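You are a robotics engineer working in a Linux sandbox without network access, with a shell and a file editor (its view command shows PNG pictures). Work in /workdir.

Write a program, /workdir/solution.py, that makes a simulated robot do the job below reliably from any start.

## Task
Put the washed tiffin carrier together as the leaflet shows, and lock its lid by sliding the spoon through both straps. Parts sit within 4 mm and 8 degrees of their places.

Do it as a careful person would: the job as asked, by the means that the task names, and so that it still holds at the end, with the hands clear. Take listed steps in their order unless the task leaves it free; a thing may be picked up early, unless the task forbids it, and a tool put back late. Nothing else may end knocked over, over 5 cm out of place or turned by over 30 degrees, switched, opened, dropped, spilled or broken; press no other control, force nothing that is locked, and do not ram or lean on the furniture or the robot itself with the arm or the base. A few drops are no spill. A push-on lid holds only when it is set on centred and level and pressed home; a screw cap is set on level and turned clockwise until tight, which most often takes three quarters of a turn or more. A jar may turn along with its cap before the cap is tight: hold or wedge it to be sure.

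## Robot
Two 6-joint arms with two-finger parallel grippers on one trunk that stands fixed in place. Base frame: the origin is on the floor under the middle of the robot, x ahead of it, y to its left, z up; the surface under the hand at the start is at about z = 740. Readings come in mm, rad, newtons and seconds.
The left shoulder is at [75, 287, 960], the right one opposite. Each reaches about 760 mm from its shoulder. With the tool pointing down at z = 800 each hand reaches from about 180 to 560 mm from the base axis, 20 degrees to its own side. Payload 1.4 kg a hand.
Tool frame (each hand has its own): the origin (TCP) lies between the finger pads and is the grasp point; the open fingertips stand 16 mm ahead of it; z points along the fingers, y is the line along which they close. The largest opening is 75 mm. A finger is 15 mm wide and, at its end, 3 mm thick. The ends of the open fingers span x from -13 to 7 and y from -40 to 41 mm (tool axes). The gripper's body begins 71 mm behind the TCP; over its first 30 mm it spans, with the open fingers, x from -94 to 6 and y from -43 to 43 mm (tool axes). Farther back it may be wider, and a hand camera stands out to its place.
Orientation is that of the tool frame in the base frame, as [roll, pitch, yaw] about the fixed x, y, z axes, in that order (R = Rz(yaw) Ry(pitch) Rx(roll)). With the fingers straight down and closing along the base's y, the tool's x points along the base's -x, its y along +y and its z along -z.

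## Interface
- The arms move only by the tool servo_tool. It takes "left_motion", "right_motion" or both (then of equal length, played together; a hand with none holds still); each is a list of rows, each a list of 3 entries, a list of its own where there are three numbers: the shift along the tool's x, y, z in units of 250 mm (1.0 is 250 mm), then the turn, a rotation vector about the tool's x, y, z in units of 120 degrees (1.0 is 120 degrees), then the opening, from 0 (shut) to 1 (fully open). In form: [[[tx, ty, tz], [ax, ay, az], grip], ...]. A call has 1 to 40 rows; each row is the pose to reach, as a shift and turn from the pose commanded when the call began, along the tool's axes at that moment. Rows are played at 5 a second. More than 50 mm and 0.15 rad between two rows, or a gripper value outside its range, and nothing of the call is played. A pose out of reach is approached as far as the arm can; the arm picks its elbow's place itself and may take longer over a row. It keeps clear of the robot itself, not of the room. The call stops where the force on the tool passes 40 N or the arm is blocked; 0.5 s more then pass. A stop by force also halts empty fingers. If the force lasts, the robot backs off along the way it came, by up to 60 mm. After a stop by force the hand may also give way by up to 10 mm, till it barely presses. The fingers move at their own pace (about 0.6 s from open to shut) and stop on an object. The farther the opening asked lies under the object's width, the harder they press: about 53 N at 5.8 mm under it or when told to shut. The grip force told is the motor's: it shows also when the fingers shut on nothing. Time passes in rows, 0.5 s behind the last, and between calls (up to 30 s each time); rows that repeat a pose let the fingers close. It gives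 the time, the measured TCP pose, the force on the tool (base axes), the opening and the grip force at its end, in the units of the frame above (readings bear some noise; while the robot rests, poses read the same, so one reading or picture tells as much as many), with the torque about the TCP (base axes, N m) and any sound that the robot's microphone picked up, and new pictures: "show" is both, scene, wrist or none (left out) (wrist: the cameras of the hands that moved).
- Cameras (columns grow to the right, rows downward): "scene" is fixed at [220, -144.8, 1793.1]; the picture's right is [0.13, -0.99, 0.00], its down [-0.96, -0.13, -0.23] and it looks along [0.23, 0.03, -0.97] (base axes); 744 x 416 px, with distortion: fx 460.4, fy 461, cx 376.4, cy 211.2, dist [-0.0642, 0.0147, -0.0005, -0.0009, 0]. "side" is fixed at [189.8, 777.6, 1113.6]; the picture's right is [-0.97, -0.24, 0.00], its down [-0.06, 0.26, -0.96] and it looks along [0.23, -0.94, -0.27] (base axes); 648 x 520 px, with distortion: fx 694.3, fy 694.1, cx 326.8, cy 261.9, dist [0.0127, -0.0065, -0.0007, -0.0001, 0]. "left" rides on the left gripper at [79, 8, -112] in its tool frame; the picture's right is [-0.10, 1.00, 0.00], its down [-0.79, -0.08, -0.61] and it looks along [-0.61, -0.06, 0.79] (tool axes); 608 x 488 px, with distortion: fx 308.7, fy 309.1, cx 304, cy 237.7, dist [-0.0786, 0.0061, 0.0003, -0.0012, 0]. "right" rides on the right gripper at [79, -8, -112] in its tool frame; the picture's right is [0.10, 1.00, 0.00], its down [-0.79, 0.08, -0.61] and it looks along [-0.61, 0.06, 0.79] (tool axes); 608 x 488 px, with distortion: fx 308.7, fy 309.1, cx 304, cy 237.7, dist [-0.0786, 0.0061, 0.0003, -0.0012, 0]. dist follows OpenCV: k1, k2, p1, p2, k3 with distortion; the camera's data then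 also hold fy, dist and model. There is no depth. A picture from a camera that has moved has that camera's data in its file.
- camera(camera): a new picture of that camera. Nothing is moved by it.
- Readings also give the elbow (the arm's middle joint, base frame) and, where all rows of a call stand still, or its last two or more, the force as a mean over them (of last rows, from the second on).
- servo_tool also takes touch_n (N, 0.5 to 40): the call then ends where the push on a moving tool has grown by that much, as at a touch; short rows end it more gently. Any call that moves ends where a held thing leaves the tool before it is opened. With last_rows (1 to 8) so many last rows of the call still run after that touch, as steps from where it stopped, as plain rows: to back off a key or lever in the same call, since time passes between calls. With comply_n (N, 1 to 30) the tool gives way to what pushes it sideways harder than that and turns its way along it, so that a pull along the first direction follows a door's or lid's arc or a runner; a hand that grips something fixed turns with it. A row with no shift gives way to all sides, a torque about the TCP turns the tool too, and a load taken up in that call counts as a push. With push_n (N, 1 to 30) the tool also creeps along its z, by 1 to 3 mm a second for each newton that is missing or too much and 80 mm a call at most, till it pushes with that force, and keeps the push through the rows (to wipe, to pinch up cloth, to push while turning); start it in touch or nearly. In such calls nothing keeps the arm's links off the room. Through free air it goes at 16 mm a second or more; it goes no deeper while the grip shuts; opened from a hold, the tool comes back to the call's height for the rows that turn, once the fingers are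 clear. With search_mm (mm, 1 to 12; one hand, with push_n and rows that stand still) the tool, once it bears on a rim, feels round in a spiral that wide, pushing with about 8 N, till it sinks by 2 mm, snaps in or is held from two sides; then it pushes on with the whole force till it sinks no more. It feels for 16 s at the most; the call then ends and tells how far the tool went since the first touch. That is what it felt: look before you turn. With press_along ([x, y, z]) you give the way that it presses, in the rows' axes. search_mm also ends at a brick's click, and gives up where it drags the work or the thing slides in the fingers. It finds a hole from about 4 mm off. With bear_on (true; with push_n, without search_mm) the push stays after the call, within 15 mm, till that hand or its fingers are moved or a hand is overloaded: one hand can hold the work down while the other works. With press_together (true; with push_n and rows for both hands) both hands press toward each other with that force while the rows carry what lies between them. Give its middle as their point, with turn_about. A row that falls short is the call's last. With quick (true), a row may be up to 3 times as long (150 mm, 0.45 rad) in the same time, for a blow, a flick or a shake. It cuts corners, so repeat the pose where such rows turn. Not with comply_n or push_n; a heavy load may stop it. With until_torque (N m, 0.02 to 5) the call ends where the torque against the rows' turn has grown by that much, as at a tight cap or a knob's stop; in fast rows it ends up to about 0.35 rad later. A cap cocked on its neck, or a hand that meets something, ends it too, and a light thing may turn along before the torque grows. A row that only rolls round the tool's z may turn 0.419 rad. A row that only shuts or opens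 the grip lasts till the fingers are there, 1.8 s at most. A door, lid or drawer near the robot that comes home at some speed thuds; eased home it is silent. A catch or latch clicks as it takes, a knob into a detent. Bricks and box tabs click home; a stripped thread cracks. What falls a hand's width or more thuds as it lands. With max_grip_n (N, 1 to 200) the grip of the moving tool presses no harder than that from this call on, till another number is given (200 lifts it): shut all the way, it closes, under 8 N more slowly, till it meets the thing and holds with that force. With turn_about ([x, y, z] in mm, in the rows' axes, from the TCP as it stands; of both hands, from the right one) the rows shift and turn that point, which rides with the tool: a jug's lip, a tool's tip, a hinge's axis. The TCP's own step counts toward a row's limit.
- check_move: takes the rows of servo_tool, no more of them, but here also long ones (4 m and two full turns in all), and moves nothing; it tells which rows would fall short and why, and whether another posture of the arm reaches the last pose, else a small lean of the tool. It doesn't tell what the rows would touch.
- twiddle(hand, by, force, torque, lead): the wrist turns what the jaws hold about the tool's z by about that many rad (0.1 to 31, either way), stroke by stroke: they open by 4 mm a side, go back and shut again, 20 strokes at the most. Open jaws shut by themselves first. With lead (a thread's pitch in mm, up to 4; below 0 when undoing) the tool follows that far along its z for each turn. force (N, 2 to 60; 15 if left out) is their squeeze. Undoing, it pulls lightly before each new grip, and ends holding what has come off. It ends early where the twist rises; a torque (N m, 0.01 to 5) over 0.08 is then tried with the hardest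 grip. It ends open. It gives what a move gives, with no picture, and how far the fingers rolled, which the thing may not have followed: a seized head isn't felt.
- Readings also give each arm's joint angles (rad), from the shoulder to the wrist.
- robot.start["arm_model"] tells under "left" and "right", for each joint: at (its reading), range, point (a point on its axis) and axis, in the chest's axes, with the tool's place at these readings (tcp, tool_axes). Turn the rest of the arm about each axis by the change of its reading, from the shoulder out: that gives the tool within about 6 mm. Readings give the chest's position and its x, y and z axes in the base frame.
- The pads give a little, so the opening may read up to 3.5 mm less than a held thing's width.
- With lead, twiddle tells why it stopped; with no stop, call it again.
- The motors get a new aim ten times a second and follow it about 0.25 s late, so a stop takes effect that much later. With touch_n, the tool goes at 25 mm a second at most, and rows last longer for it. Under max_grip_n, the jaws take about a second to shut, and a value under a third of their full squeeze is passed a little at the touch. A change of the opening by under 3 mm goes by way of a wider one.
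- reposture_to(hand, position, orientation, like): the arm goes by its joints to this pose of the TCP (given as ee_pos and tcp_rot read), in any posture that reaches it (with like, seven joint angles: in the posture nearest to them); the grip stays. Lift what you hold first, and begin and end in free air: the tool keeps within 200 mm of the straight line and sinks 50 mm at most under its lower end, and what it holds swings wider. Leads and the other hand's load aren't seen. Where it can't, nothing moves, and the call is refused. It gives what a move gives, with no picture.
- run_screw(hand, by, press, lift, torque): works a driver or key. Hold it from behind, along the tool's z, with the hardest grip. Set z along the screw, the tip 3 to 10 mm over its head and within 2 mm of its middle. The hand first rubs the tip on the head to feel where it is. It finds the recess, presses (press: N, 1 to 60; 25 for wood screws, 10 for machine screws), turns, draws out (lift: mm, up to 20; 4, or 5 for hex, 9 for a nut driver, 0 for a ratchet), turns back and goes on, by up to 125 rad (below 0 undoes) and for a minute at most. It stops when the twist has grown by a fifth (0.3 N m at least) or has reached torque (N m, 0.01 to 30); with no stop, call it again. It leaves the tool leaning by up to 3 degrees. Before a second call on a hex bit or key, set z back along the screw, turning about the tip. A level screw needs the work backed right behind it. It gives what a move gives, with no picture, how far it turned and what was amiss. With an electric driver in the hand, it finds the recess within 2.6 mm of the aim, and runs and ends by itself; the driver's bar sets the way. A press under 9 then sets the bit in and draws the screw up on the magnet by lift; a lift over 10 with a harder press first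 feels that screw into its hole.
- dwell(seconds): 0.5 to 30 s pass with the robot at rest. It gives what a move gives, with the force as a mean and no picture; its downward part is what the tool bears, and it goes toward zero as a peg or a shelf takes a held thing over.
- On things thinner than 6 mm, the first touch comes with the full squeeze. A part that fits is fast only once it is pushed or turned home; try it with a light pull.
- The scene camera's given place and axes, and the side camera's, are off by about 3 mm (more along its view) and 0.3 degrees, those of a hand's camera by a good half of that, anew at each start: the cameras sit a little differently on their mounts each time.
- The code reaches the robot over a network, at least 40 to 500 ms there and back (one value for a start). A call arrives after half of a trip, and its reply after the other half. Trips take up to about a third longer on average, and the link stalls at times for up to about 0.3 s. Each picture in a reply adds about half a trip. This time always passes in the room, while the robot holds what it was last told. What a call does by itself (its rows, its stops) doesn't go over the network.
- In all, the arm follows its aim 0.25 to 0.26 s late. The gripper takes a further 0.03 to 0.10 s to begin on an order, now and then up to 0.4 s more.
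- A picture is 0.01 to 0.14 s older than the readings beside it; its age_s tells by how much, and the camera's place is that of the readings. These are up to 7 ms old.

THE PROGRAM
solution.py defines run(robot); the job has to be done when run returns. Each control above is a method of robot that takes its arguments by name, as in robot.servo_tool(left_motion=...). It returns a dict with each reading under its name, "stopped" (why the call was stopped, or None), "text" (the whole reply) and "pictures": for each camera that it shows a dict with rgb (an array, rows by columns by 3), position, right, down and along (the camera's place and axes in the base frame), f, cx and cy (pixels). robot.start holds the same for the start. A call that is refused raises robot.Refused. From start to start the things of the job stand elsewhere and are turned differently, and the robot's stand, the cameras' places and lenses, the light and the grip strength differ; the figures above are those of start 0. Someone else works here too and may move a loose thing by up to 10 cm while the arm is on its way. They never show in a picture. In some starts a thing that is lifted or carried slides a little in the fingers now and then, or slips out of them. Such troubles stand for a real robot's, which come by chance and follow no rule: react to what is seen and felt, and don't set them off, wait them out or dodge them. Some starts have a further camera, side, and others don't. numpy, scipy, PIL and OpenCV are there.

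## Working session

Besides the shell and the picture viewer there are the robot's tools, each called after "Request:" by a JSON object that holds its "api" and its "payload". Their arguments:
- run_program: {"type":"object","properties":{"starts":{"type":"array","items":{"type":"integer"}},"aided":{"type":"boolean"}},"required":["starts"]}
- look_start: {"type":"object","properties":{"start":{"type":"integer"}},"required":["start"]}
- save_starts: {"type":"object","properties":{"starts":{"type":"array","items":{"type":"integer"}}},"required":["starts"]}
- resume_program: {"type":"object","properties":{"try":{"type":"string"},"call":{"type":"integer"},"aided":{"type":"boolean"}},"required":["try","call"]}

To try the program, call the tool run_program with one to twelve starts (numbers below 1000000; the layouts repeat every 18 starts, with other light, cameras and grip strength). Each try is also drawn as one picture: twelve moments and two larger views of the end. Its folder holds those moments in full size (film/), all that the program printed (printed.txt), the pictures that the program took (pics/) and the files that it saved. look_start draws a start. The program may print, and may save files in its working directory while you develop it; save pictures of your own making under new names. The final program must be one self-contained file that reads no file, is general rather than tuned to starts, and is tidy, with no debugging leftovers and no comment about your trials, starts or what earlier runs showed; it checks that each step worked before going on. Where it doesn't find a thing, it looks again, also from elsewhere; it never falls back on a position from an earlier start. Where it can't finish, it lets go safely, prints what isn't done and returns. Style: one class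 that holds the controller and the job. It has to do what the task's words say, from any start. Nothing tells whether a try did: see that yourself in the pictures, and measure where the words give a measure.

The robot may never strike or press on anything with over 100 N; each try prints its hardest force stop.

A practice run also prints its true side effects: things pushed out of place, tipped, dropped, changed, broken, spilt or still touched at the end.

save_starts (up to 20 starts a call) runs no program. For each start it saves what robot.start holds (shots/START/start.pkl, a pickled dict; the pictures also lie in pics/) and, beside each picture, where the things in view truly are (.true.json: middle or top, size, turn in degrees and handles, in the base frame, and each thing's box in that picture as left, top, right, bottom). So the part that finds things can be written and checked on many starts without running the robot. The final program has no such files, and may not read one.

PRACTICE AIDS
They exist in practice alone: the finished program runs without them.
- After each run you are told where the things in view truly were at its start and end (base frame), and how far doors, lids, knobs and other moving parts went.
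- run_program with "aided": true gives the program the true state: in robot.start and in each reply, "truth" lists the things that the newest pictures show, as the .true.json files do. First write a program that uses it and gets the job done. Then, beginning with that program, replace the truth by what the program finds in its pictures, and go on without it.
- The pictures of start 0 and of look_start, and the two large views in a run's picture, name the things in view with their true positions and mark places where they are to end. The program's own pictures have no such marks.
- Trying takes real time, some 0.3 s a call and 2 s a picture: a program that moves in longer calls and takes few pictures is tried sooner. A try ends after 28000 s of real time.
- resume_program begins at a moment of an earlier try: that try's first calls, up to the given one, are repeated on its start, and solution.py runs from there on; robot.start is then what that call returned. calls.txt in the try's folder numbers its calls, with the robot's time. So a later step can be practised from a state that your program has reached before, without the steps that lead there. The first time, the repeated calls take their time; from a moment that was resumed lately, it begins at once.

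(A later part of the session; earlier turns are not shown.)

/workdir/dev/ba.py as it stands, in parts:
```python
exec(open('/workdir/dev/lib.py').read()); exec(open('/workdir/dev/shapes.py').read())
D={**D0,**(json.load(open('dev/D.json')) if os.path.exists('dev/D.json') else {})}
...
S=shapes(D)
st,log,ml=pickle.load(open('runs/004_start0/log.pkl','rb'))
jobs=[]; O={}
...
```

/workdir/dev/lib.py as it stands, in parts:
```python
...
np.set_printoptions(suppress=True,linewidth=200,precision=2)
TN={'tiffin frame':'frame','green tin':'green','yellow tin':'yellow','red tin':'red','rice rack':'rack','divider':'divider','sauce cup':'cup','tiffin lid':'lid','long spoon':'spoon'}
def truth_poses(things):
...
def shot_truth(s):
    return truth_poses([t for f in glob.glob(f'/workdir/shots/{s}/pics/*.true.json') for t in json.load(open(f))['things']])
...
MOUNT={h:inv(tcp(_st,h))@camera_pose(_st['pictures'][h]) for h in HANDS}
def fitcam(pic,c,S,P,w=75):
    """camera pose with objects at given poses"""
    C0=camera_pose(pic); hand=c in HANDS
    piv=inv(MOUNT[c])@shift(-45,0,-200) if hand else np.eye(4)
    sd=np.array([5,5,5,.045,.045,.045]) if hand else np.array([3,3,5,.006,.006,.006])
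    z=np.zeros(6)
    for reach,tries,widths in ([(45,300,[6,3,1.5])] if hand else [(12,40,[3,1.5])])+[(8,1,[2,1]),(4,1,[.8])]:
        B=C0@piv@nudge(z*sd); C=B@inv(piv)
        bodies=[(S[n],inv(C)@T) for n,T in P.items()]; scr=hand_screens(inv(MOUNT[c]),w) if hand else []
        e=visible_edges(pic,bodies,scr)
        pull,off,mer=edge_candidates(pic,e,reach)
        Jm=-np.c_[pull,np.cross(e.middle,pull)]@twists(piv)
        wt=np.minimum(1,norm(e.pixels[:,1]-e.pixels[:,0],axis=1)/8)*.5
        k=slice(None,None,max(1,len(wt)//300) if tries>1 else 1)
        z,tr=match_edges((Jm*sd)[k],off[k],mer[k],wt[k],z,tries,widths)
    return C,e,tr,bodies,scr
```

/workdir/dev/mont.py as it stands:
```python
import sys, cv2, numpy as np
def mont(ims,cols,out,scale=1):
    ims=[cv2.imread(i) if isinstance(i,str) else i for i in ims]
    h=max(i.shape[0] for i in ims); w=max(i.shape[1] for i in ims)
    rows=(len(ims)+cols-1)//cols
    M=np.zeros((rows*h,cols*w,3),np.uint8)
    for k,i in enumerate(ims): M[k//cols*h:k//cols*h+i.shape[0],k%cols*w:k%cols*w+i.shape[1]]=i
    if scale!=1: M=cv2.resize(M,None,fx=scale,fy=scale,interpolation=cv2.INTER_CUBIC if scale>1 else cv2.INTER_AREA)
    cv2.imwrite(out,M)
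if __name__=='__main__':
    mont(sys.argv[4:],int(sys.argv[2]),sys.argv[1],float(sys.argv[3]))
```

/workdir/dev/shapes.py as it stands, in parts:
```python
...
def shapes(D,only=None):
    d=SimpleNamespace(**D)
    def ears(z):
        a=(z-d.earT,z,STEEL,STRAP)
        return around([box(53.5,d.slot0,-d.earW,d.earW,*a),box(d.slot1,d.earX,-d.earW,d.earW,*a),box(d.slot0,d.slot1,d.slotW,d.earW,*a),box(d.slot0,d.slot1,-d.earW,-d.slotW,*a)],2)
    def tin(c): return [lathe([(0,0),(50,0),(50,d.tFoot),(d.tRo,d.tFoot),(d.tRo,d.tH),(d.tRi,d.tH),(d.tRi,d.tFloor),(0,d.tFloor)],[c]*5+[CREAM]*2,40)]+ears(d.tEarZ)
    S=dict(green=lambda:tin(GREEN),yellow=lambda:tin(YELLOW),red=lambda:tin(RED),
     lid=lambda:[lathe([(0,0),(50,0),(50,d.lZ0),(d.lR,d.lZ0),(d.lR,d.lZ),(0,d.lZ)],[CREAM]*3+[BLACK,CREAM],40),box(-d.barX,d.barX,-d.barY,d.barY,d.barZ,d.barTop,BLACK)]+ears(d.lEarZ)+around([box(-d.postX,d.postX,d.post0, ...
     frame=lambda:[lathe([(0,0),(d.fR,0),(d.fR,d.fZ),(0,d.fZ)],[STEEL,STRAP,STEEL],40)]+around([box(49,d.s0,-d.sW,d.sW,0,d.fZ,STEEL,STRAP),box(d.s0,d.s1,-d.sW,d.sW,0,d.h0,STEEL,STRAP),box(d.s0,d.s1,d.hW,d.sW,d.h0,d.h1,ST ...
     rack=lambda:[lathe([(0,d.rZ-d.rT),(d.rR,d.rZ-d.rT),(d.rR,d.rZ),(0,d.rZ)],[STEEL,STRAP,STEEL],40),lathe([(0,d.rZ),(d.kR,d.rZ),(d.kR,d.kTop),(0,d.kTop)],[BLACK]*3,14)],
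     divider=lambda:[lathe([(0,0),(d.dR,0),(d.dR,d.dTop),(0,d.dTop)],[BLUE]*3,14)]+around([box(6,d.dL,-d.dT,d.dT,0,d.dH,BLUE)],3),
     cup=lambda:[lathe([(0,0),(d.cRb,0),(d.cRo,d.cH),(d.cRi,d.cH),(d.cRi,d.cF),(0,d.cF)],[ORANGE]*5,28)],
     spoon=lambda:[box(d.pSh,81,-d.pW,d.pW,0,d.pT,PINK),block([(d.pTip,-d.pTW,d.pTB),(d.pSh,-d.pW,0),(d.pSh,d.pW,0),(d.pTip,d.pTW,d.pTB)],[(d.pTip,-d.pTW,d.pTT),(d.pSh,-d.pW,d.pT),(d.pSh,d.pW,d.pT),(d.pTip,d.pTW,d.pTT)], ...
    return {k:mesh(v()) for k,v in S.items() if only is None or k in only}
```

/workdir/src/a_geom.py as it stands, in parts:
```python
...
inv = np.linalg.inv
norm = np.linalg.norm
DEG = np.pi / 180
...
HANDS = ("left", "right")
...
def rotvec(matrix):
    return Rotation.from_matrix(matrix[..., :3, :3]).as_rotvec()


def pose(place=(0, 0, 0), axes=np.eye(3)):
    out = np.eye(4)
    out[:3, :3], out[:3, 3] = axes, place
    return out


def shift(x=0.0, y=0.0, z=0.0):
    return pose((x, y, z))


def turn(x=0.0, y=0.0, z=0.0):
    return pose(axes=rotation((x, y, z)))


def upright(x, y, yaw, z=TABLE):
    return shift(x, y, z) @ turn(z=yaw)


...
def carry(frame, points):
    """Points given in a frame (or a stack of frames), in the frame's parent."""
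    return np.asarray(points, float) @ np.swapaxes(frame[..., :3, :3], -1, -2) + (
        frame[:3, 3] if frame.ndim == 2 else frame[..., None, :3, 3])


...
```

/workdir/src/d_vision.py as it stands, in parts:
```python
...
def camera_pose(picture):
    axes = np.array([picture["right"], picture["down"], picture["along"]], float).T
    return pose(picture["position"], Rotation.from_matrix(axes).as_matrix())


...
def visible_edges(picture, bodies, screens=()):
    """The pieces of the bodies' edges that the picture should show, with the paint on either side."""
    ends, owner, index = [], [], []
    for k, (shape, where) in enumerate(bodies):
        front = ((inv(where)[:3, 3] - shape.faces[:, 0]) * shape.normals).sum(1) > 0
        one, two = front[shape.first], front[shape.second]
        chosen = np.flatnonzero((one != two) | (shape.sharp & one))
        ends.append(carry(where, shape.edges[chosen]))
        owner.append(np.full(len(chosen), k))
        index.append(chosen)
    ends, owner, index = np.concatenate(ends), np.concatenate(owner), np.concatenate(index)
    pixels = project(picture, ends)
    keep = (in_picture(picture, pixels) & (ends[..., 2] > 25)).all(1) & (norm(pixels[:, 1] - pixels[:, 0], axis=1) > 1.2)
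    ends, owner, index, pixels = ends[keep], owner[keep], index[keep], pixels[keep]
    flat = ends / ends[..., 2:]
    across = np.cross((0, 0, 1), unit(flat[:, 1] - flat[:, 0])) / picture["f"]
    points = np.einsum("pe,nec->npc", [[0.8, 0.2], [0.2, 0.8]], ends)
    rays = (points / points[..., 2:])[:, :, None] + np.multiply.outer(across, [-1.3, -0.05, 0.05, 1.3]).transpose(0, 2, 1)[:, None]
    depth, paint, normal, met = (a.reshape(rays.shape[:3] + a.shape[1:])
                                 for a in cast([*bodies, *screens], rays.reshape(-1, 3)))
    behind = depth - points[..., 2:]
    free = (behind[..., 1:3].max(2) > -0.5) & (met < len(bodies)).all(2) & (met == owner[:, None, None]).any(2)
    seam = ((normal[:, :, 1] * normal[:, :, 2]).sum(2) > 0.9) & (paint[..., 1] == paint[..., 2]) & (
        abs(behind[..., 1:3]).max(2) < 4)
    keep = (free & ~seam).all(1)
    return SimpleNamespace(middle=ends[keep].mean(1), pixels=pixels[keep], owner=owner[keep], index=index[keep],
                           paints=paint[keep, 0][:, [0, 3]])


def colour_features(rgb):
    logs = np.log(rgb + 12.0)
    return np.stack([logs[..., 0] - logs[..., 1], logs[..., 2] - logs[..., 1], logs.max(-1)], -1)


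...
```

View /workdir/v/a.png

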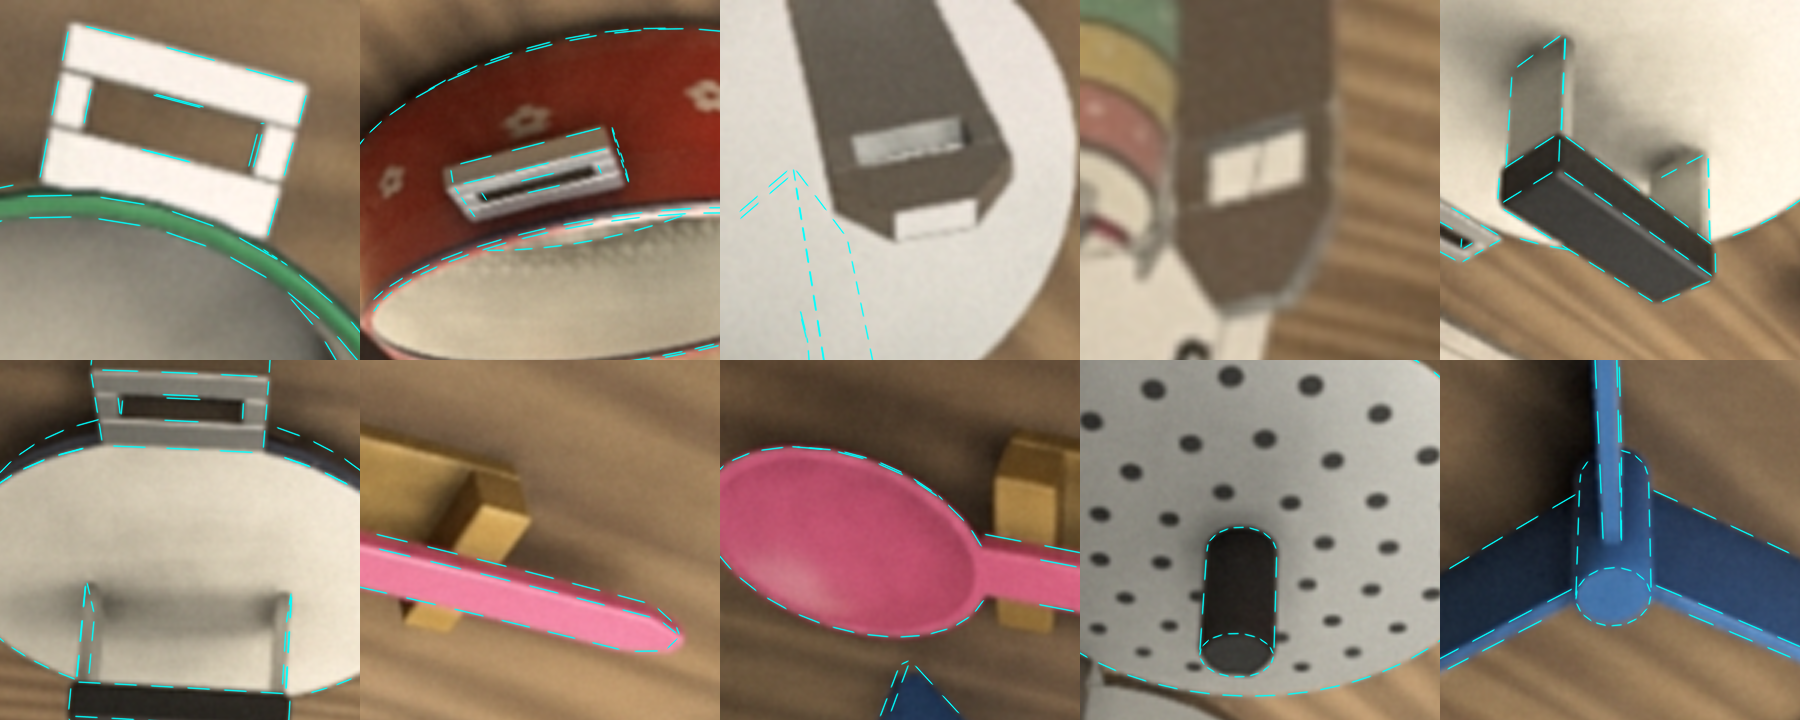

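```bash
cd /workdir && python3 - <<'E'
import re
s=open('src/d_vision.py').read()
s=s.replace("""        chosen = np.flatnonzero((one != two) | (shape.sharp & one))
""","""        plain = (one & (shape.paints[shape.first] != ANY)) | (two & (shape.paints[shape.second] != ANY))
        chosen = np.flatnonzero(((one != two) | shape.sharp) & plain)
""")
s=s.replace("[-1.3, -0.05, 0.05, 1.3]","[-2.4, -1.2, -0.05, 0.05, 1.2, 2.4]")
s=s[:s.index("    free = (behind")]+"""    free = (behind[..., 2:4].max(2) > -0.5) & (met < len(bodies)).all(2) & (met == owner[:, None, None]).any(2)
    flush = (normal[:, :, [0, 2, 3]] * normal[:, :, [2, 3, 5]]).sum(3) > 0.8
    alike = (paint[..., 2] == paint[..., 3]) | np.isin(paint[..., 2:4], (STEEL, STRAP)).all(2)
    faint = alike & (abs(behind[..., 2:4]).max(2) < 4) & (flush[..., 1] | ~flush[..., 0] | ~flush[..., 2])
    keep = (free & ~faint).all(1)
    return SimpleNamespace(middle=ends[keep].mean(1), pixels=pixels[keep], owner=owner[keep], index=index[keep],
                           paints=paint[keep, 0][:, [1, 4]])


"""+s[s.index("def colour_features"):]
open('src/d_vision.py','w').write(s)
s=open('dev/shapes.py').read()
s=s.replace("a=(z-d.earT,z,STEEL,STRAP)","a=(z-d.earT,z,STEEL,ANY)").replace("[CREAM]*3+[BLACK,CREAM]","[ANY]*4+[CREAM]").replace("[STEEL,STRAP,STEEL]","[ANY,ANY,STEEL]").replace("0,d.fZ,STEEL,STRAP)","0,d.fZ,STEEL,ANY)").replace("[c]*5","[ANY]*3+[c]*2").replace("d.barZ,STEEL)","d.barZ,ANY)")
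open('dev/shapes.py','w').write(s)
s=open('dev/lib.py').read()
s=s.replace("[(45,300,[6,3,1.5])]","[(45,300,[6,3,1.5]),(40,600,[8,4,2,1.2])]")
open('dev/lib.py','w').write(s)
import pickle
st,log,ml=pickle.load(open('runs/004_start0/log.pkl','rb'))
for i in (14,15,16): print([t for t in log[i][2]['truth'] if t['name']=='tiffin frame'])
E
python3 dev/ba.py s0=62 s1=65 sW=9 lZ0=5 post0=21 post1=24 rT=2 hW=5.5 h0=141 h1=148 pW=4 earT=4
```

```text
[{'name': 'tiffin frame', 'centre': [481.0, -8.0, 820.0], 'size': [130.0, 100.0, 161.0], 'yaw': -133.0, 'tilt': 0, 'foot_top_z': [740.0, 901.0]}]
[{'name': 'tiffin frame', 'centre': [481.0, -8.0, 820.0], 'size': [130.0, 100.0, 161.0], 'yaw': -133.0, 'tilt': 0, 'foot_top_z': [740.0, 901.0]}]
[{'name': 'tiffin frame', 'centre': [481.0, -8.0, 820.0], 'size': [130.0, 100.0, 161.0], 'yaw': -133.0, 'tilt': 0, 'foot_top_z': [740.0, 901.0]}]
tRo=55.00 tRi=52.68 tFoot=4.16 tFloor=7.42 tEarZ=39.72 earT=4.00? earW=14.47 slot0=60.50 slot1=66.37 slotW=10.51 earX=71.43 lR=54.51 lZ=9.76 lZ0=5.00? lEarZ=10.75 barX=8.54 barY=24.41 barZ=35.15 postX=7.81? post0=21.00? post1=24.00? barTop=43.25 fR=50.25 fZ=3.95 s0=62.14 s1=64.96 sW=8.79 sTip=4.26 sTop=160.93 sSh=152.31? h0=140.82? h1=147.94? hW=5.87 rR=49.69 rZ=6.96 rT=2.00? kR=6.59 kTop=30.90 dL=49.26 dT=1.48 dH=25.64 dR=6.40 dTop=30.88 cRo=25.15 cRi=23.14 cF=2.02 cH=28.25 cRb=21.03 pW=4.26 pT=3.89 pTip=-81.51? pSh=-73.68? pTW=1.34? bX=100.95 bA=23.26 bB=16.61 bZ=4.50 tH=45.72 pTT=4.79? pTB=0.73?
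{'frame': array([-0.06,  0.11, -0.  ]), 'green': array([ 0.27, -0.3 , -0.  ]), 'yellow': array([ 0.08, -0.34,  0.  ]), 'red': array([-0.13, -0.24, -0.  ]), 'rack': array([ 0.1 , -0.02,  0.  ]), 'divider': array([-0.5 , -0.15,  0.  ]), 'cup': array([ 0.11, -0.33,  0.  ]), 'lid': array([-0.06, -0.05, -0.  ]), 'spoon': array([ 0.01, -0.27,  0.36])}
```

View /workdir/v/a.png

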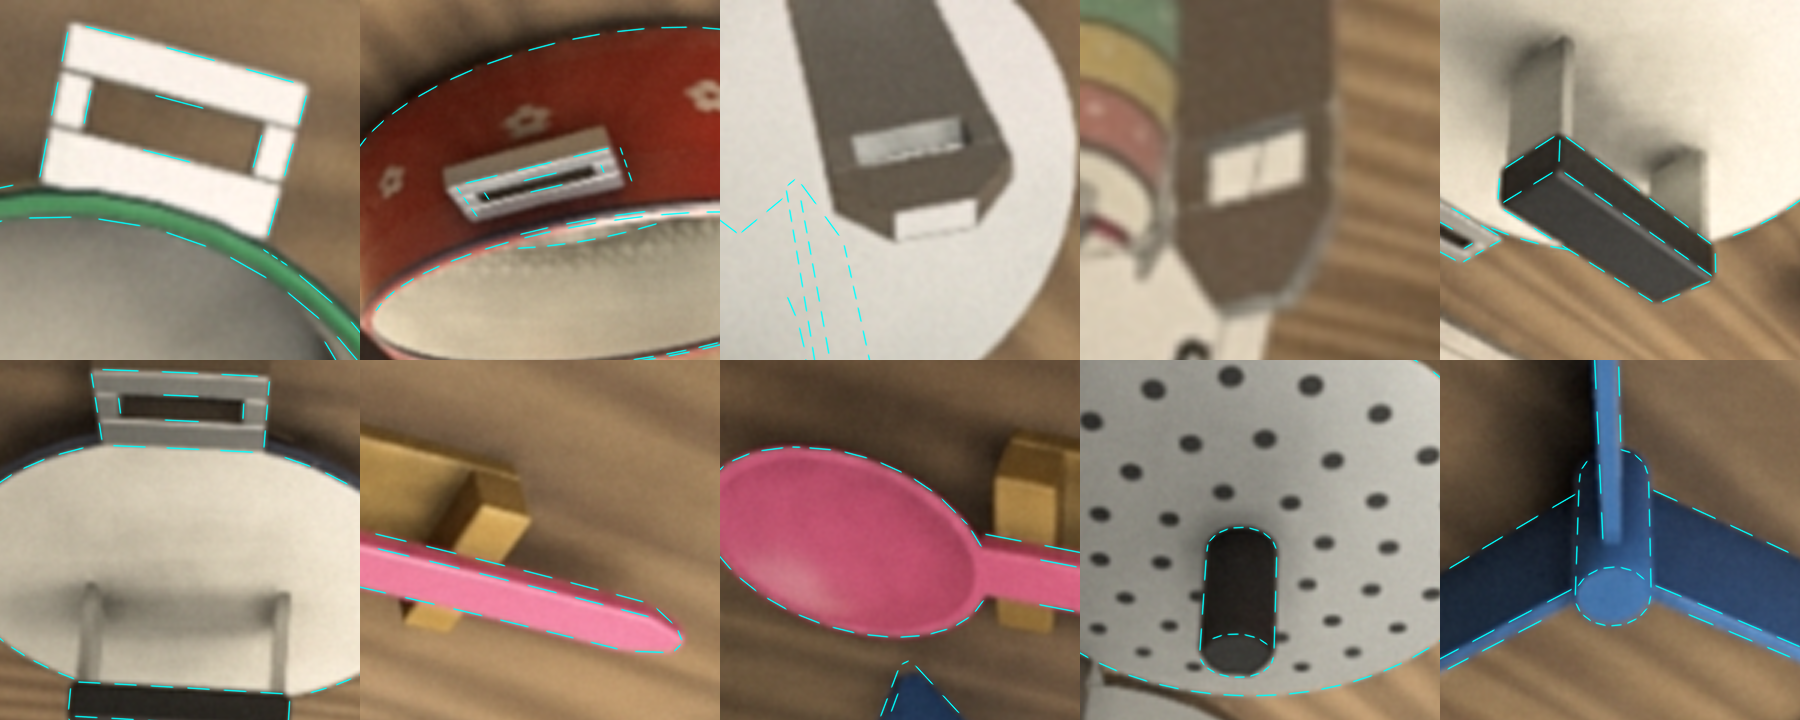

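```bash
cd /workdir && cat > src/e_arm.py <<'E'
# ---------------------------------------------------------------- the arms

# Joints of either arm: heading, shoulder, elbow, wrist pitch, wrist swing, roll.
ROOT = {"left": np.array([60.0, 300.0, 960.0]), "right": np.array([60.0, -300.0, 960.0])}
SHOULDER, UPPER_ARM, FOREARM, ELBOW_BEND, WRIST = 20.0, 264.0, 252.2, 0.2402, 74.0
WRIST_TO_TCP = np.array([44.0, 0.0, 166.4])
JOINT_LOW = np.array([-2.5, -1.53, ELBOW_BEND + 0.25, -1.535, -1.535, -2.06])
JOINT_HIGH = np.array([2.5, 2.05, 2.9, 1.535, 1.535, 2.06])
DEAD_BAND = np.array([0.010, 0.023, 0.015, 0.016, 0.016, 0.016])  # by this a moving joint trails its command


def about(axis, angles):
    """Rotation matrices about one axis, for an array of angles."""
    out = np.zeros(np.shape(angles) + (3, 3))
    i, j = (axis + 1) % 3, (axis + 2) % 3
    out[..., axis, axis] = 1
    out[..., i, i] = out[..., j, j] = np.cos(angles)
    out[..., j, i], out[..., i, j] = np.sin(angles), -np.sin(angles)
    return out


def linkage(hand, joints):
    """The tool's pose, and a point and the axis of each joint, for one posture or an array of them."""
    q = np.moveaxis(np.asarray(joints, float), -1, 0)
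    heading = about(2, q[0])
    upper, fore, wrist = (heading @ about(1, a) for a in (q[1], q[1] + q[2] - ELBOW_BEND, q[1] + q[2] + q[3]))
    shoulder = ROOT[hand] + SHOULDER * heading[..., 0]
    elbow = shoulder + UPPER_ARM * upper[..., 2]
    cuff = elbow + FOREARM * fore[..., 2]
    middle = cuff + WRIST * wrist[..., 2]
    tool = np.tile(np.eye(4), q[0].shape + (1, 1))
    tool[..., :3, :3] = wrist @ about(0, q[4]) @ about(2, q[5])
    tool[..., :3, 3] = middle + tool[..., :3, :3] @ WRIST_TO_TCP
    points = np.stack([ROOT[hand] + 0 * middle, shoulder, elbow, cuff, middle, middle], -2)
    axes = np.stack([heading[..., 2], *[heading[..., 1]] * 3, wrist[..., 0], tool[..., :3, 2]], -2)
    return tool, points, axes


def forward(hand, joints):
    return linkage(hand, joints)[0]


def inverse(hand, tool):
    """The joints for one pose of the tool or an array of them; beyond reach the elbow comes out straight."""
    axes = tool[..., :3, :3]
    middle = tool[..., :3, 3] - axes @ WRIST_TO_TCP - ROOT[hand]
    heading = np.arctan2(middle[..., 1], middle[..., 0])
    local = about(2, -heading) @ axes
    pitch = np.arctan2(local[..., 0, 2], local[..., 2, 2]) % (2 * np.pi)
    swing, roll = -np.arcsin(np.clip(local[..., 1, 2], -1, 1)), np.arctan2(local[..., 1, 0], local[..., 1, 1])
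    out = norm(middle[..., :2], axis=-1) - SHOULDER - WRIST * np.sin(pitch)
    up = middle[..., 2] - WRIST * np.cos(pitch)
    bend = np.arccos(np.clip((out ** 2 + up ** 2 - UPPER_ARM ** 2 - FOREARM ** 2) / (2 * UPPER_ARM * FOREARM), -1, 1))
    shoulder = np.arctan2(out, up) - np.arctan2(FOREARM * np.sin(bend), UPPER_ARM + FOREARM * np.cos(bend))
    elbow = bend + ELBOW_BEND
    return np.stack([heading, shoulder, elbow, pitch - shoulder - elbow, swing, roll], -1)


def leeway(joints):
    """How far the nearest joint is from its end; below zero the posture cannot be reached."""
    return np.minimum(joints - JOINT_LOW, JOINT_HIGH - joints).min(-1)


def pointing(heading, tilt=0.0):
    """The fingers down, the camera behind them, then tilted to point along the heading."""
    return turn(z=heading) @ turn(y=np.pi - tilt)


E
cat > dev/t3.py <<'E'
exec(open('/workdir/dev/lib.py').read())
for s in (0,1,2):
  st=pickle.load(open(f'shots/{s}/start.pkl','rb'))
  for h in HANDS:
    m=st['arm_model'][h]; sg=1 if h=='right' else -1; a=m['at']
    u=np.array([sg*a[0],a[1],a[3],a[4],sg*(a[5]-np.pi/2),sg*a[6]]); T=forward(h,u)
    print(T[:3,:3].T@(np.array(m['tcp'])+[0,0,960]-T[:3,3]), rotvec(T[:3,:3].T@np.array(m['tool_axes']).T)*1000, abs(inverse(h,T)-u).max()<1e-9, (inverse(h,tcp(st,h))-u)*1000)
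E
python3 dev/t3.py
cat src/a_geom.py src/e_arm.py > solution.py; cat >> solution.py <<'E'
import pickle
def tcp(r,h): return pose(r[h+'_ee_pos'],Rotation.from_euler('xyz',r[h+'_tcp_rot']).as_matrix())
def run(robot):
    cq={h:inverse(h,tcp(robot.start,h)) for h in HANDS}; log=[]
    fr=[t for t in robot.start['truth'] if t['name']=='tiffin frame'][0]; F=upright(*fr['centre'][:2],fr['yaw']*DEG)
    def go(h,q,hold=0,**kw):
        n=1
        while True:
            T=forward(h,np.linspace(cq[h],q,n+1)); D=inv(T[:-1])@T[1:]
            if norm(D[:,:3,3],axis=1).max()<40 and norm(rotvec(D),axis=1).max()<.14: break
            n+=1
        T=np.concatenate([T]+[T[-1:]]*hold)
        for i in range(1,len(T),40):
            D=inv(T[i-1])@T[i:i+40]
            r=robot.servo_tool(**{h+'_motion':[[list(d[:3,3]/250),list(rotvec(d)/120/DEG),1] for d in D]},**kw)
        cq[h]=q
        if r['stopped']: print(r['stopped'])
        return r
    rs=np.random.RandomState(int(fr['centre'][0]))
    park={'left':np.array([1.3,-.3,1.9,1.3,0,0]),'right':np.array([1.3,-.3,1.9,1.3,0,0])}
    go('left',park['left']); r=go('right',park['right'],show='scene'); log.append(('park','scene',r,r))
    for h in ('right','left'):
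        k=0
        for it in range(200000):
            if k<20: T=shift(rs.uniform(250,520),F[1,3]+rs.uniform(-280,280),rs.uniform(950,1000))@pointing(rs.uniform(-2,2),rs.uniform(-.1,.5))@turn(x=rs.normal()*.2,z=rs.normal()*.5)
            else: T=F@turn(z=np.pi*rs.randint(2))@shift(63,0,155)@pointing(rs.uniform(-3.2,3.2),rs.uniform(.2,.6))@shift(-rs.uniform(30,55),0,-rs.uniform(10,40))
            q=inverse(h,T)
            if leeway(q)<.08 or T[2,3]<945 or abs(q[0])>1.0: continue
            P=carry(forward(h,np.linspace(cq[h],q,12)),[[0,0,16],[79,0,-90],[-94,0,-71]])
            if P[...,2].min()<925 or P[...,1].min()<-400: continue
            r=go(h,q,5,show='wrist'); log.append(('r',h,r,r)); k+=1
            if k==24: break
        go(h,np.r_[cq[h][0],park[h][1:]]); go(h,np.r_[0,park[h][1:]])
    pickle.dump((robot.start,log,[]),open('log.pkl','wb'))
E
```

```text
[-0.09 -0.   -0.17] [ 0.04 -0.03 -0.05] True [-0.87 -0.7   0.49  0.14 -0.97 -1.43]
[-0.04 -0.01 -0.11] [-0.06  0.02  0.05] True [ 0.24  0.32 -0.75  1.24  0.89  0.37]
[-0.08 -0.03 -0.08] [ 0.05 -0.04 -0.02] True [-0.14 -0.7   0.05  0.39 -0.16 -1.06]
[-0.03  0.02 -0.14] [-0.05 -0.06  0.11] True [-0.24 -0.33 -0.54  0.09 -0.9  -0.32]
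[-0.02 -0.05 -0.1 ] [ 0.02 -0.03 -0.05] True [ 0.57 -1.74  1.87 -0.5   0.26  0.32]
[-0.03 -0.   -0.14] [ 0.06 -0.09  0.09] True [ 0.04 -0.4  -0.12  0.38  0.22 -0.09]
```

Request:
{"api": "run_program", "payload": {"starts": [0,4,12,16], "aided": true}}

```text
start 0: the program ran to its end; ended at 194 s after 54 calls; force stops 0; side effects: none; picture: runs/005_start0/film.png
truly, at the start (base frame, mm): tiffin frame middle [544.0, -24.0, 820.0], turned 166.0 degrees; green tin middle [330.0, -329.0, 763.0], turned -8.0 degrees; yellow tin middle [508.0, 186.0, 763.0], turned 142.0 degrees; red tin middle [327.0, 101.0, 763.0], turned 86.0 degrees; rice rack middle [385.0, -51.0, 755.0], turned -166.0 degrees; divider middle [371.0, -184.0, 755.0], turned -19.0 degrees; sauce cup middle [512.0, -215.0, 754.0], turned 177.0 degrees; tiffin lid middle [532.0, -333.0, 762.0], turned 4.0 degrees; long spoon middle [277.0, -135.0, 757.0], turned -87.0 degrees; spoon rest middle [277.0, -132.0, 748.0], turned -87.0 degrees; thumb nut middle [306.0, 330.0, 748.0], turned -90.0 degrees; new washer middle [391.0, 325.0, 759.0], turned -90.0 degrees; knurled headgear middle [476.0, 315.0, 778.0], turned -90.0 degrees
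truly, at the end (base frame, mm): tiffin frame middle [544.0, -24.0, 820.0], turned 166.0 degrees; green tin middle [330.0, -329.0, 763.0], turned -8.0 degrees; yellow tin middle [508.0, 186.0, 763.0], turned 142.0 degrees; red tin middle [327.0, 101.0, 763.0], turned 86.0 degrees; rice rack middle [385.0, -51.0, 755.0], turned -166.0 degrees; divider middle [371.0, -184.0, 755.0], turned -19.0 degrees; sauce cup middle [512.0, -215.0, 754.0], turned 177.0 degrees; tiffin lid middle [532.0, -333.0, 762.0], turned 4.0 degrees; long spoon middle [277.0, -135.0, 757.0], turned -87.0 degrees; thumb nut middle [306.0, 330.0, 748.0], turned -90.0 degrees; new washer middle [391.0, 325.0, 759.0], turned -90.0 degrees; spoon rest middle [277.0, -132.0, 748.0], turned -87.0 degrees; knurled headgear middle [476.0, 315.0, 778.0], turned -90.0 degrees; bell cover middle [546.0, 400.0, 760.0], turned -90.0 degrees

start 4: the program ran to its end; ended at 220 s after 54 calls; force stops 0; side effects: none; picture: runs/005_start4/film.png
truly, at the start (base frame, mm): tiffin frame middle [487.0, -46.0, 820.0], turned 1.0 degrees; green tin middle [292.0, -336.0, 763.0], turned -93.0 degrees; yellow tin middle [439.0, 198.0, 763.0], turned 87.0 degrees; red tin middle [277.0, 147.0, 763.0], turned -6.0 degrees; rice rack middle [339.0, -50.0, 755.0], turned -88.0 degrees; divider middle [351.0, -189.0, 755.0], turned -148.0 degrees; sauce cup middle [488.0, -183.0, 754.0], turned 21.0 degrees; tiffin lid middle [468.0, -347.0, 762.0], turned -106.0 degrees; long spoon middle [248.0, -126.0, 757.0], turned -88.0 degrees; spoon rest middle [248.0, -123.0, 748.0], turned -88.0 degrees; thumb nut middle [256.0, 330.0, 748.0], turned -90.0 degrees; new washer middle [341.0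, 325.0, 759.0], turned -90.0 degrees; knurled headgear middle [426.0, 315.0, 778.0], turned -90.0 degrees; tiffin leaflet middle [685.0, -100.0, 873.0], turned -90.0 degrees; bell cover middle [496.0, 400.0, 760.0], turned -90.0 degrees
truly, at the end (base frame, mm): tiffin frame middle [478.0, 24.0, 820.0], turned 6.0 degrees; green tin middle [292.0, -336.0, 763.0], turned -93.0 degrees; yellow tin middle [439.0, 198.0, 763.0], turned 87.0 degrees; red tin middle [277.0, 147.0, 763.0], turned -6.0 degrees; rice rack middle [339.0, -50.0, 755.0], turned -88.0 degrees; divider middle [351.0, -189.0, 755.0], turned -148.0 degrees; sauce cup middle [488.0, -183.0, 754.0], turned 21.0 degrees; tiffin lid middle [468.0, -347.0, 762.0], turned -106.0 degrees; long spoon middle [248.0, -126.0, 757.0], turned -88.0 degrees; thumb nut middle [256.0, 330.0, 748.0], turned -90.0 degrees; new washer middle [341.0, 325.0, 759.0], turned -90.0 degrees; knurled headgear middle [426.0, 315.0, 778.0], turned -90.0 degrees; spoon rest middle [248.0, -123.0, 748.0], turned -88.0 degrees; bell cover middle [496.0, 400.0, 760.0], turned -90.0 degrees; cross handle middle [261.0, 575.0, 746.0], turned -75.0 degrees; scrap tray middle [391.0, 615.0, 753.0], turned -88.0 degrees

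start 12: the program ran to its end; ended at 193 s after 54 calls; force stops 0; side effects: none; picture: runs/005_start12/film.png
truly, at the start (base frame, mm): tiffin frame middle [521.0, -59.0, 820.0], turned -106.0 degrees; green tin middle [330.0, -340.0, 763.0], turned -33.0 degrees; yellow tin middle [503.0, 173.0, 763.0], turned 90.0 degrees; red tin middle [331.0, 177.0, 763.0], turned -72.0 degrees; rice rack middle [384.0, 7.0, 755.0], turned -89.0 degrees; divider middle [378.0, -165.0, 755.0], turned 80.0 degrees; sauce cup middle [527.0, -182.0, 754.0], turned 157.0 degrees; tiffin lid middle [531.0, -305.0, 762.0], turned -8.0 degrees; long spoon middle [288.0, -37.0, 757.0], turned -88.0 degrees; spoon rest middle [288.0, -34.0, 748.0], turned -88.0 degrees; thumb nut middle [306.0, 330.0, 748.0], turned -90.0 degrees; new washer middle [391.0, 325.0, 759.0], turned -90.0 degrees; knurled headgear middle [476.0, 315.0, 778.0], turned -90.0 degrees; tiffin leaflet middle [735.0, -100.0, 873.0], turned -90.0 degrees
truly, at the end (base frame, mm): tiffin frame middle [521.0, -59.0, 820.0], turned -106.0 degrees; green tin middle [330.0, -340.0, 763.0], turned -33.0 degrees; yellow tin middle [503.0, 173.0, 763.0], turned 90.0 degrees; red tin middle [331.0, 177.0, 763.0], turned -72.0 degrees; rice rack middle [384.0, 7.0, 755.0], turned -89.0 degrees; divider middle [378.0, -165.0, 755.0], turned 80.0 degrees; sauce cup middle [527.0, -182.0, 754.0], turned 157.0 degrees; tiffin lid middle [531.0, -305.0, 762.0], turned -8.0 degrees; long spoon middle [288.0, -37.0, 757.0], turned -88.0 degrees; thumb nut middle [306.0, 330.0, 748.0], turned -90.0 degrees; new washer middle [391.0, 325.0, 759.0], turned -90.0 degrees; knurled headgear middle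 [476.0, 315.0, 778.0], turned -90.0 degrees; spoon rest middle [288.0, -34.0, 748.0], turned -88.0 degrees; cross handle middle [311.0, 575.0, 746.0], turned -75.0 degrees; bell cover middle [546.0, 400.0, 760.0], turned -90.0 degrees

start 16: the program ran to its end; ended at 202 s after 54 calls; force stops 0; side effects: none; picture: runs/005_start16/film.png
truly, at the start (base frame, mm): tiffin frame middle [539.0, -25.0, 820.0], turned -155.0 degrees; green tin middle [315.0, -289.0, 763.0], turned 2.0 degrees; yellow tin middle [516.0, 203.0, 763.0], turned 171.0 degrees; red tin middle [324.0, 178.0, 763.0], turned 29.0 degrees; rice rack middle [378.0, 17.0, 755.0], turned -81.0 degrees; divider middle [362.0, -152.0, 755.0], turned 171.0 degrees; sauce cup middle [468.0, -169.0, 754.0], turned -104.0 degrees; tiffin lid middle [524.0, -286.0, 762.0], turned 7.0 degrees; long spoon middle [275.0, -47.0, 757.0], turned -88.0 degrees; spoon rest middle [275.0, -44.0, 748.0], turned -88.0 degrees; thumb nut middle [306.0, 380.0, 748.0], turned -90.0 degrees; new washer middle [391.0, 375.0, 759.0], turned -90.0 degrees; knurled headgear middle [476.0, 365.0, 778.0], turned -90.0 degrees; tiffin leaflet middle [735.0, -50.0, 873.0], turned -90.0 degrees
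truly, at the end (base frame, mm): tiffin frame middle [541.0, 40.0, 820.0], turned -158.0 degrees; green tin middle [315.0, -289.0, 763.0], turned 2.0 degrees; yellow tin middle [516.0, 203.0, 763.0], turned 171.0 degrees; red tin middle [324.0, 178.0, 763.0], turned 29.0 degrees; rice rack middle [378.0, 17.0, 755.0], turned -81.0 degrees; divider middle [362.0, -152.0, 755.0], turned 171.0 degrees; sauce cup middle [468.0, -169.0, 754.0], turned -104.0 degrees; tiffin lid middle [524.0, -286.0, 762.0], turned 7.0 degrees; long spoon middle [275.0, -47.0, 757.0], turned -88.0 degrees; thumb nut middle [306.0, 380.0, 748.0], turned -90.0 degrees; new washer middle [391.0, 375.0, 759.0], turned -90.0 degrees; knurled headgear middle [476.0, 365.0, 778.0], turned -90.0 degrees; spoon rest middle [275.0, -44.0, 748.0], turned -88.0 degrees; bell cover middle [546.0, 450.0, 760.0], turned -90.0 degrees; cross handle middle [311.0, 625.0, 746.0], turned -75.0 degrees
```

```bash
cd /workdir && sed -i 's/WRIST_TO_TCP = np.array(\[44.0, 0.0, 166.4\])/WRIST_TO_TCP = np.array([44.0, 0.0, 166.3])/' src/e_arm.py && cat > dev/t4.py <<'E'
exec(open('/workdir/dev/lib.py').read()); exec(open('/workdir/dev/shapes.py').read())
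S=shapes(json.load(open('dev/D.json'))); out=[]; sc=[]
for R in ['runs/004_start0']+sorted(glob.glob('runs/005_*')):
    s=int(R.split('start')[1]); st,log,ml=pickle.load(open(R+'/log.pkl','rb')); P=shot_truth(s); pq={h:inverse(h,tcp(st,h)) for h in HANDS}
    for i,(t,c,r,l) in enumerate(log):
        N=truth_poses(r['truth'])
        if 'frame' in N and norm(N['frame']-P['frame'])>.5: print(R,i,c,'frame ->',N['frame'][:2,3],l[c+'_ee_pos'],'prev',log[i-1][3][c+'_ee_pos'])
        P.update(N)
        if c=='scene': sc.append(r['pictures'][c]['rgb'][:,:,::-1])
        if c not in HANDS: continue
        pic=r['pictures'][c]; T=camera_pose(pic)@inv(MOUNT[c]); q=inverse(c,T)
        try: C,e,tr,_,_=fitcam(pic,c,S,P,l[c+'_grip_width'])
        except Exception as ex: pq[c]=q; continue
        out.append(dict(R=R,i=i,h=c,q=q,dq=q-pq[c],C=C,T=T,n=len(tr),tr=tr.mean(),P=dict(P),w=l[c+'_grip_width'])); pq[c]=q
pickle.dump(out,open('dev/cams.pkl','wb')); mont(sc,2,'v/a.png',.8)
print(len(out),np.percentile([o['tr'] for o in out],[0,5,10,25,50]))
for o in out:
    if o['R']=='runs/005_start0' and o['h']=='right':
        Tt=o['C']@inv(MOUNT[o['h']]); print(o['n'],'%.2f'%o['tr'],np.round(o['q']/DEG).astype(int),np.sign(o['dq']).astype(int),np.round((inverse(o['h'],Tt)-o['q'])*1000).astype(int),np.round(Tt[:3,3]-o['T'][:3,3]).astype(int))
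E
python3 dev/t4.py | sed 's/  */ /g'
```

```text
runs/004_start0 10 right frame -> [481. -8.] [376.0, -57.1, 817.5] prev [409.6, -26.0, 824.2]
runs/005_start16 2 right frame -> [541. 40.] [471.6, -179.4, 960.0] prev [427.7, 37.8, 961.0]
runs/005_start4 21 right frame -> [478. 24.] [434.9, -34.1, 950.8] prev [323.3, -60.0, 975.3]
216 [0.7 0.75 0.76 0.78 0.8 ]
439 0.79 [ 11 3 103 65 5 60] [-1 -1 1 -1 1 1] [ 8 33 -35 44 30 21] [ 0 -2 -1]
419 0.77 [ 36 34 63 62 -14 -15] [ 1 1 -1 -1 -1 -1] [ -5 43 -64 73 39 12] [ 2 -9 -4]
502 0.80 [10 14 89 71 4 32] [-1 -1 1 1 1 1] [ 9 36 -42 45 28 22] [ 0 -1 -1]
570 0.83 [ 32 4 96 70 -5 -10] [ 1 -1 1 -1 -1 -1] [ -9 33 -32 45 37 10] [ 2 -8 -1]
530 0.81 [32 25 75 73 3 89] [ 1 1 -1 1 1 1] [ -2 38 -48 57 38 15] [ 2 -7 -4]
558 0.81 [ -5 25 79 71 -26 -44] [-1 -1 1 -1 -1 -1] [ 8 40 -54 54 22 24] [-1 0 -1]
563 0.80 [28 16 81 75 6 64] [ 1 -1 1 1 1 1] [ -1 37 -40 48 36 16] [ 2 -6 -3]
513 0.81 [ 39 -1 105 67 -4 -22] [ 1 -1 1 -1 -1 -1] [-13 33 -30 46 37 6] [ 3 -9 0]
488 0.77 [ 44 27 72 70 3 -83] [ 1 1 -1 1 1 -1] [ -8 32 -36 49 30 10] [ 2 -9 -3]
503 0.80 [30 22 80 58 2 -2] [-1 -1 1 -1 -1 1] [ 3 33 -39 53 35 11] [-1 -5 -3]
455 0.80 [39 27 75 61 8 82] [ 1 1 -1 1 1 1] [ -5 37 -43 55 38 10] [ 3 -8 -6]
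392 0.80 [ 15 33 67 79 2 -76] [-1 1 -1 1 -1 -1] [ 11 41 -67 60 31 27] [ 0 -1 2]
255 0.80 [-7 35 59 78 -4 69] [-1 1 -1 -1 -1 1] [ 7 53 -87 80 21 24] [-1 0 -1]
649 0.79 [ 50 -5 110 51 6 74] [ 1 -1 1 -1 1 1] [-11 22 -8 36 34 1] [ 4 -10 -8]
326 0.80 [ 4 3 103 67 -6 85] [-1 1 -1 1 -1 1] [ 0 28 -30 41 24 16] [-1 -4 -2]
547 0.80 [25 18 89 77 -2 55] [ 1 1 -1 1 1 -1] [ -3 34 -43 45 37 19] [ 4 -6 -1]
480 0.79 [ 26 3 98 66 -11 -73] [ 1 -1 1 -1 -1 -1] [ -8 36 -34 46 31 10] [ 1 -8 -3]
348 0.77 [32 31 72 53 -8 -5] [ 1 1 -1 -1 1 1] [ -3 39 -56 67 34 11] [ 1 -7 -4]
427 0.79 [ 33 9 98 70 -23 -8] [ 1 -1 1 1 -1 -1] [ -8 37 -42 52 44 12] [ 4 -8 -1]
531 0.80 [50 12 94 51 15 39] [ 1 1 -1 -1 1 1] [ -7 26 -20 40 36 4] [ 4 -9 -5]
294 0.80 [ 34 38 63 48 -6 -10] [-1 1 -1 -1 -1 -1] [ 1 47 -73 80 35 12] [ 0 -6 -6]
353 0.77 [ 32 39 61 51 -18 -32] [-1 1 -1 1 -1 -1] [ 1 50 -79 83 33 11] [ 0 -5 -6]
199 0.79 [37 40 61 51 18 30] [ 1 1 -1 -1 1 1] [ -4 46 -64 67 30 9] [ 2 -7 -6]
230 0.77 [35 41 56 50 2 3] [-1 1 -1 -1 -1 -1] [ 4 47 -76 79 37 11] [-1 -5 -5]
```

View /workdir/v/a.png

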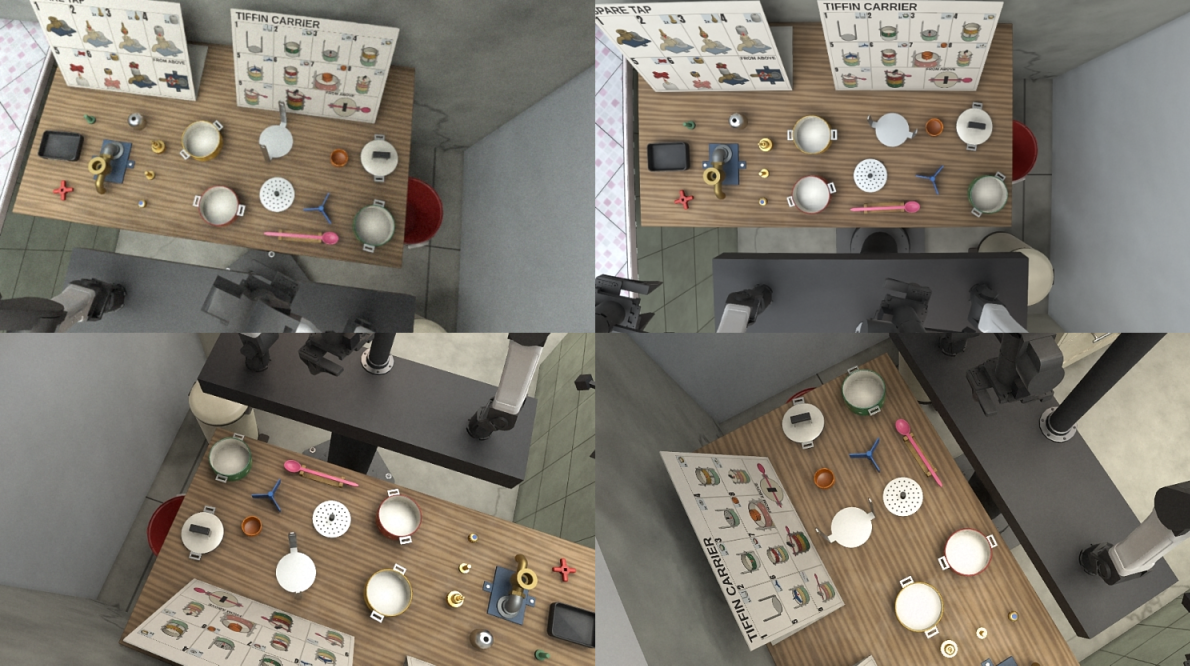

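```bash
cd /workdir && cat > dev/t5.py <<'E'
exec(open('/workdir/dev/lib.py').read())
out=[o for o in pickle.load(open('dev/cams.pkl','rb')) if o['n']>200]
def feats(o):
    T,P,A=linkage(o['h'],o['q']); p=T[:3,3]; R=T[:3,:3]
    J=np.vstack([np.cross(A,p-P).T,A.T])
    ms=[(1,1.3,(P[1]+P[2])/2),(2,1.0,(P[2]+P[3])/2),(3,.45,(P[3]+P[4])/2),(4,.4,P[4]),(5,.7,P[4]+R@[3,0,70])]
    tau=np.array([sum(m*9.81e-3*np.cross(c-P[i],[0,0,-1])@A[i] for k,m,c in ms if k>=i) for i in range(6)])
    Z=np.zeros((3,3)); I=np.eye(3)
    return dict(off=J*.03,flex=J*tau*[0,.003,.003,.03,.03,.0],play=J*np.sign(o['dq'])*.01,gs=J*np.tanh(tau/.03)*.01,tt=np.vstack([R,Z])*10,tr=np.vstack([Z,R])*.03,wt=np.vstack([I,Z])*15,wr=np.vstack([Z,I])*.03,
       br=np.vstack([np.cross(I,p-P[0]).T,I])*.02,gain=J*(o['q']-[0,.4,1.5,1.1,0,0])*.02,roff=np.vstack([0*A.T,A.T])*.03,rflex=np.vstack([0*A.T,A.T])*tau*[0,.003,.003,.03,.03,.0],rplay=np.vstack([0*A.T,A.T])*np.sign(o['dq'])*.01)
G={}
for o in out:
    Tt=o['C']@inv(MOUNT[o['h']]); o['e']=np.r_[Tt[:3,3]-o['T'][:3,3],rotvec(Tt@inv(o['T']))]; o['f']=feats(o)
    G.setdefault((o['R'].split('start')[1],o['h']),[]).append(o)
W=np.array([1,1,1,300,300,300])
def fit(keys,show=False):
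    res=[]
    for g,L in G.items():
        A=np.array([np.hstack([o['f'][k] for k in keys])*W[:,None] for o in L]); b=np.array([o['e']*W for o in L]); n=A.shape[2]
        for i in range(len(L)):
            a=np.delete(A,i,0).reshape(-1,n); x=np.linalg.solve(a.T@a+np.eye(n),a.T@np.delete(b,i,0).ravel()); res.append((b[i]-A[i]@x)/W)
        if show: print(g,len(L),np.round(x,1))
    print(keys,np.sqrt((np.array(res)**2).mean(0))*[1,1,1,1e3,1e3,1e3])
for k in ['off','off tt','off wt','off tt tr','off tt tr wt','off tt tr wt play','off tt tr wt flex','off tt tr wt play flex','off tt tr wt play gs','off tt tr wt play gain','off tt tr wt play br','off tt tr wt play wr','off tt tr wt play roff','off tt tr wt play roff rflex rplay flex gs gain br wr']: fit(k.split())
fit('off tt tr wt play'.split(),1)
E
python3 dev/t5.py | sed 's/  */ /g'
```

```text
['off'] [2.58 3.03 3.19 6.3 6.82 3.83]
['off', 'tt'] [2.34 2.78 2.6 6.22 6.22 3.82]
['off', 'wt'] [1.52 1.99 1.29 5.82 5.09 3.64]
['off', 'tt', 'tr'] [2.25 2.71 2.5 6.23 6.05 3.69]
['off', 'tt', 'tr', 'wt'] [1.09 1.34 1.18 5.59 4.9 3.6 ]
['off', 'tt', 'tr', 'wt', 'play'] [1.03 1.09 1.2 5.66 4.66 2.98]
['off', 'tt', 'tr', 'wt', 'flex'] [1.06 1.21 1.1 5.23 3.9 3.61]
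['off', 'tt', 'tr', 'wt', 'play', 'flex'] [1. 1.02 1.07 5.29 3.65 2.97]
['off', 'tt', 'tr', 'wt', 'play', 'gs'] [1.02 1.12 1.18 5.65 4.38 2.96]
['off', 'tt', 'tr', 'wt', 'play', 'gain'] [1.03 1. 1.09 5.35 3.85 3.14]
['off', 'tt', 'tr', 'wt', 'play', 'br'] [0.96 0.95 0.85 2.89 4. 2.21]
['off', 'tt', 'tr', 'wt', 'play', 'wr'] [0.96 0.92 1.11 2.93 4. 2.22]
['off', 'tt', 'tr', 'wt', 'play', 'roff'] [0.96 0.95 1.17 5.61 4.66 2.96]
['off', 'tt', 'tr', 'wt', 'play', 'roff', 'rflex', 'rplay', 'flex', 'gs', 'gain', 'br', 'wr'] [0.93 0.91 0.73 2.42 3.28 2.29]
('0', 'right') 36 [ 0.3 -0.1 0. 1.6 1.1 0.4 -0. 0. -0.3 0.1 -0.1 0.4 0.7 0. -0.3 -0.1 -0.1 -0.2 -0.2 0.1 -0.1]
('0', 'left') 29 [ 0.2 0.4 -1.5 -1.7 0.2 -1.4 -0.1 -0.1 -0.3 -0.2 0.1 -1.3 -1.6 0.3 -0.5 -0.4 -0.2 -0.2 0. -0.1 -0.1]
('12', 'right') 24 [-0. 0. 0.2 -0.6 0.4 -0.1 0.1 0. -0.2 -0.1 0.1 -0.1 -0.3 0.1 -0. -0.2 -0.2 -0.2 -0.1 -0.3 -0. ]
('12', 'left') 23 [-0.3 -0. 0.1 0.6 -1.2 0.4 -0.1 -0. 0.1 -0.1 0.1 0.4 0.3 -0.2 -0.2 -0.2 -0. -0.1 -0.1 -0.1 -0.2]
('16', 'right') 24 [-0. 0.1 0.3 0.4 0.2 0.7 0.3 0.2 -0.4 -0.1 -0. 0.6 0.2 -0. -0.1 -0.2 -0.1 -0.1 -0.1 0. -0.1]
('16', 'left') 23 [ 0.2 0.2 -0.1 -0.9 0.3 -0.1 0.2 -0. -0.7 -0.1 -0.1 -0.1 -0.5 -0. -0. -0.2 0.1 0. -0.1 -0.2 -0.1]
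('4', 'right') 23 [ 0. -0.1 -0. -0.4 0.4 -1.3 -0. -0.1 -0.2 -0. -0. -1.3 -0.2 0.2 -0.2 -0.2 -0.1 -0.1 -0.2 -0.2 -0.1]
('4', 'left') 22 [-0.1 0.2 -0.2 0.7 -0.5 -0. -0.2 0.2 -0.4 -0. -0.1 -0.1 0.1 0. -0.2 -0.2 0. -0.1 -0.2 -0.2 -0.1]
['off', 'tt', 'tr', 'wt', 'play'] [1.03 1.09 1.2 5.66 4.66 2.98]
```

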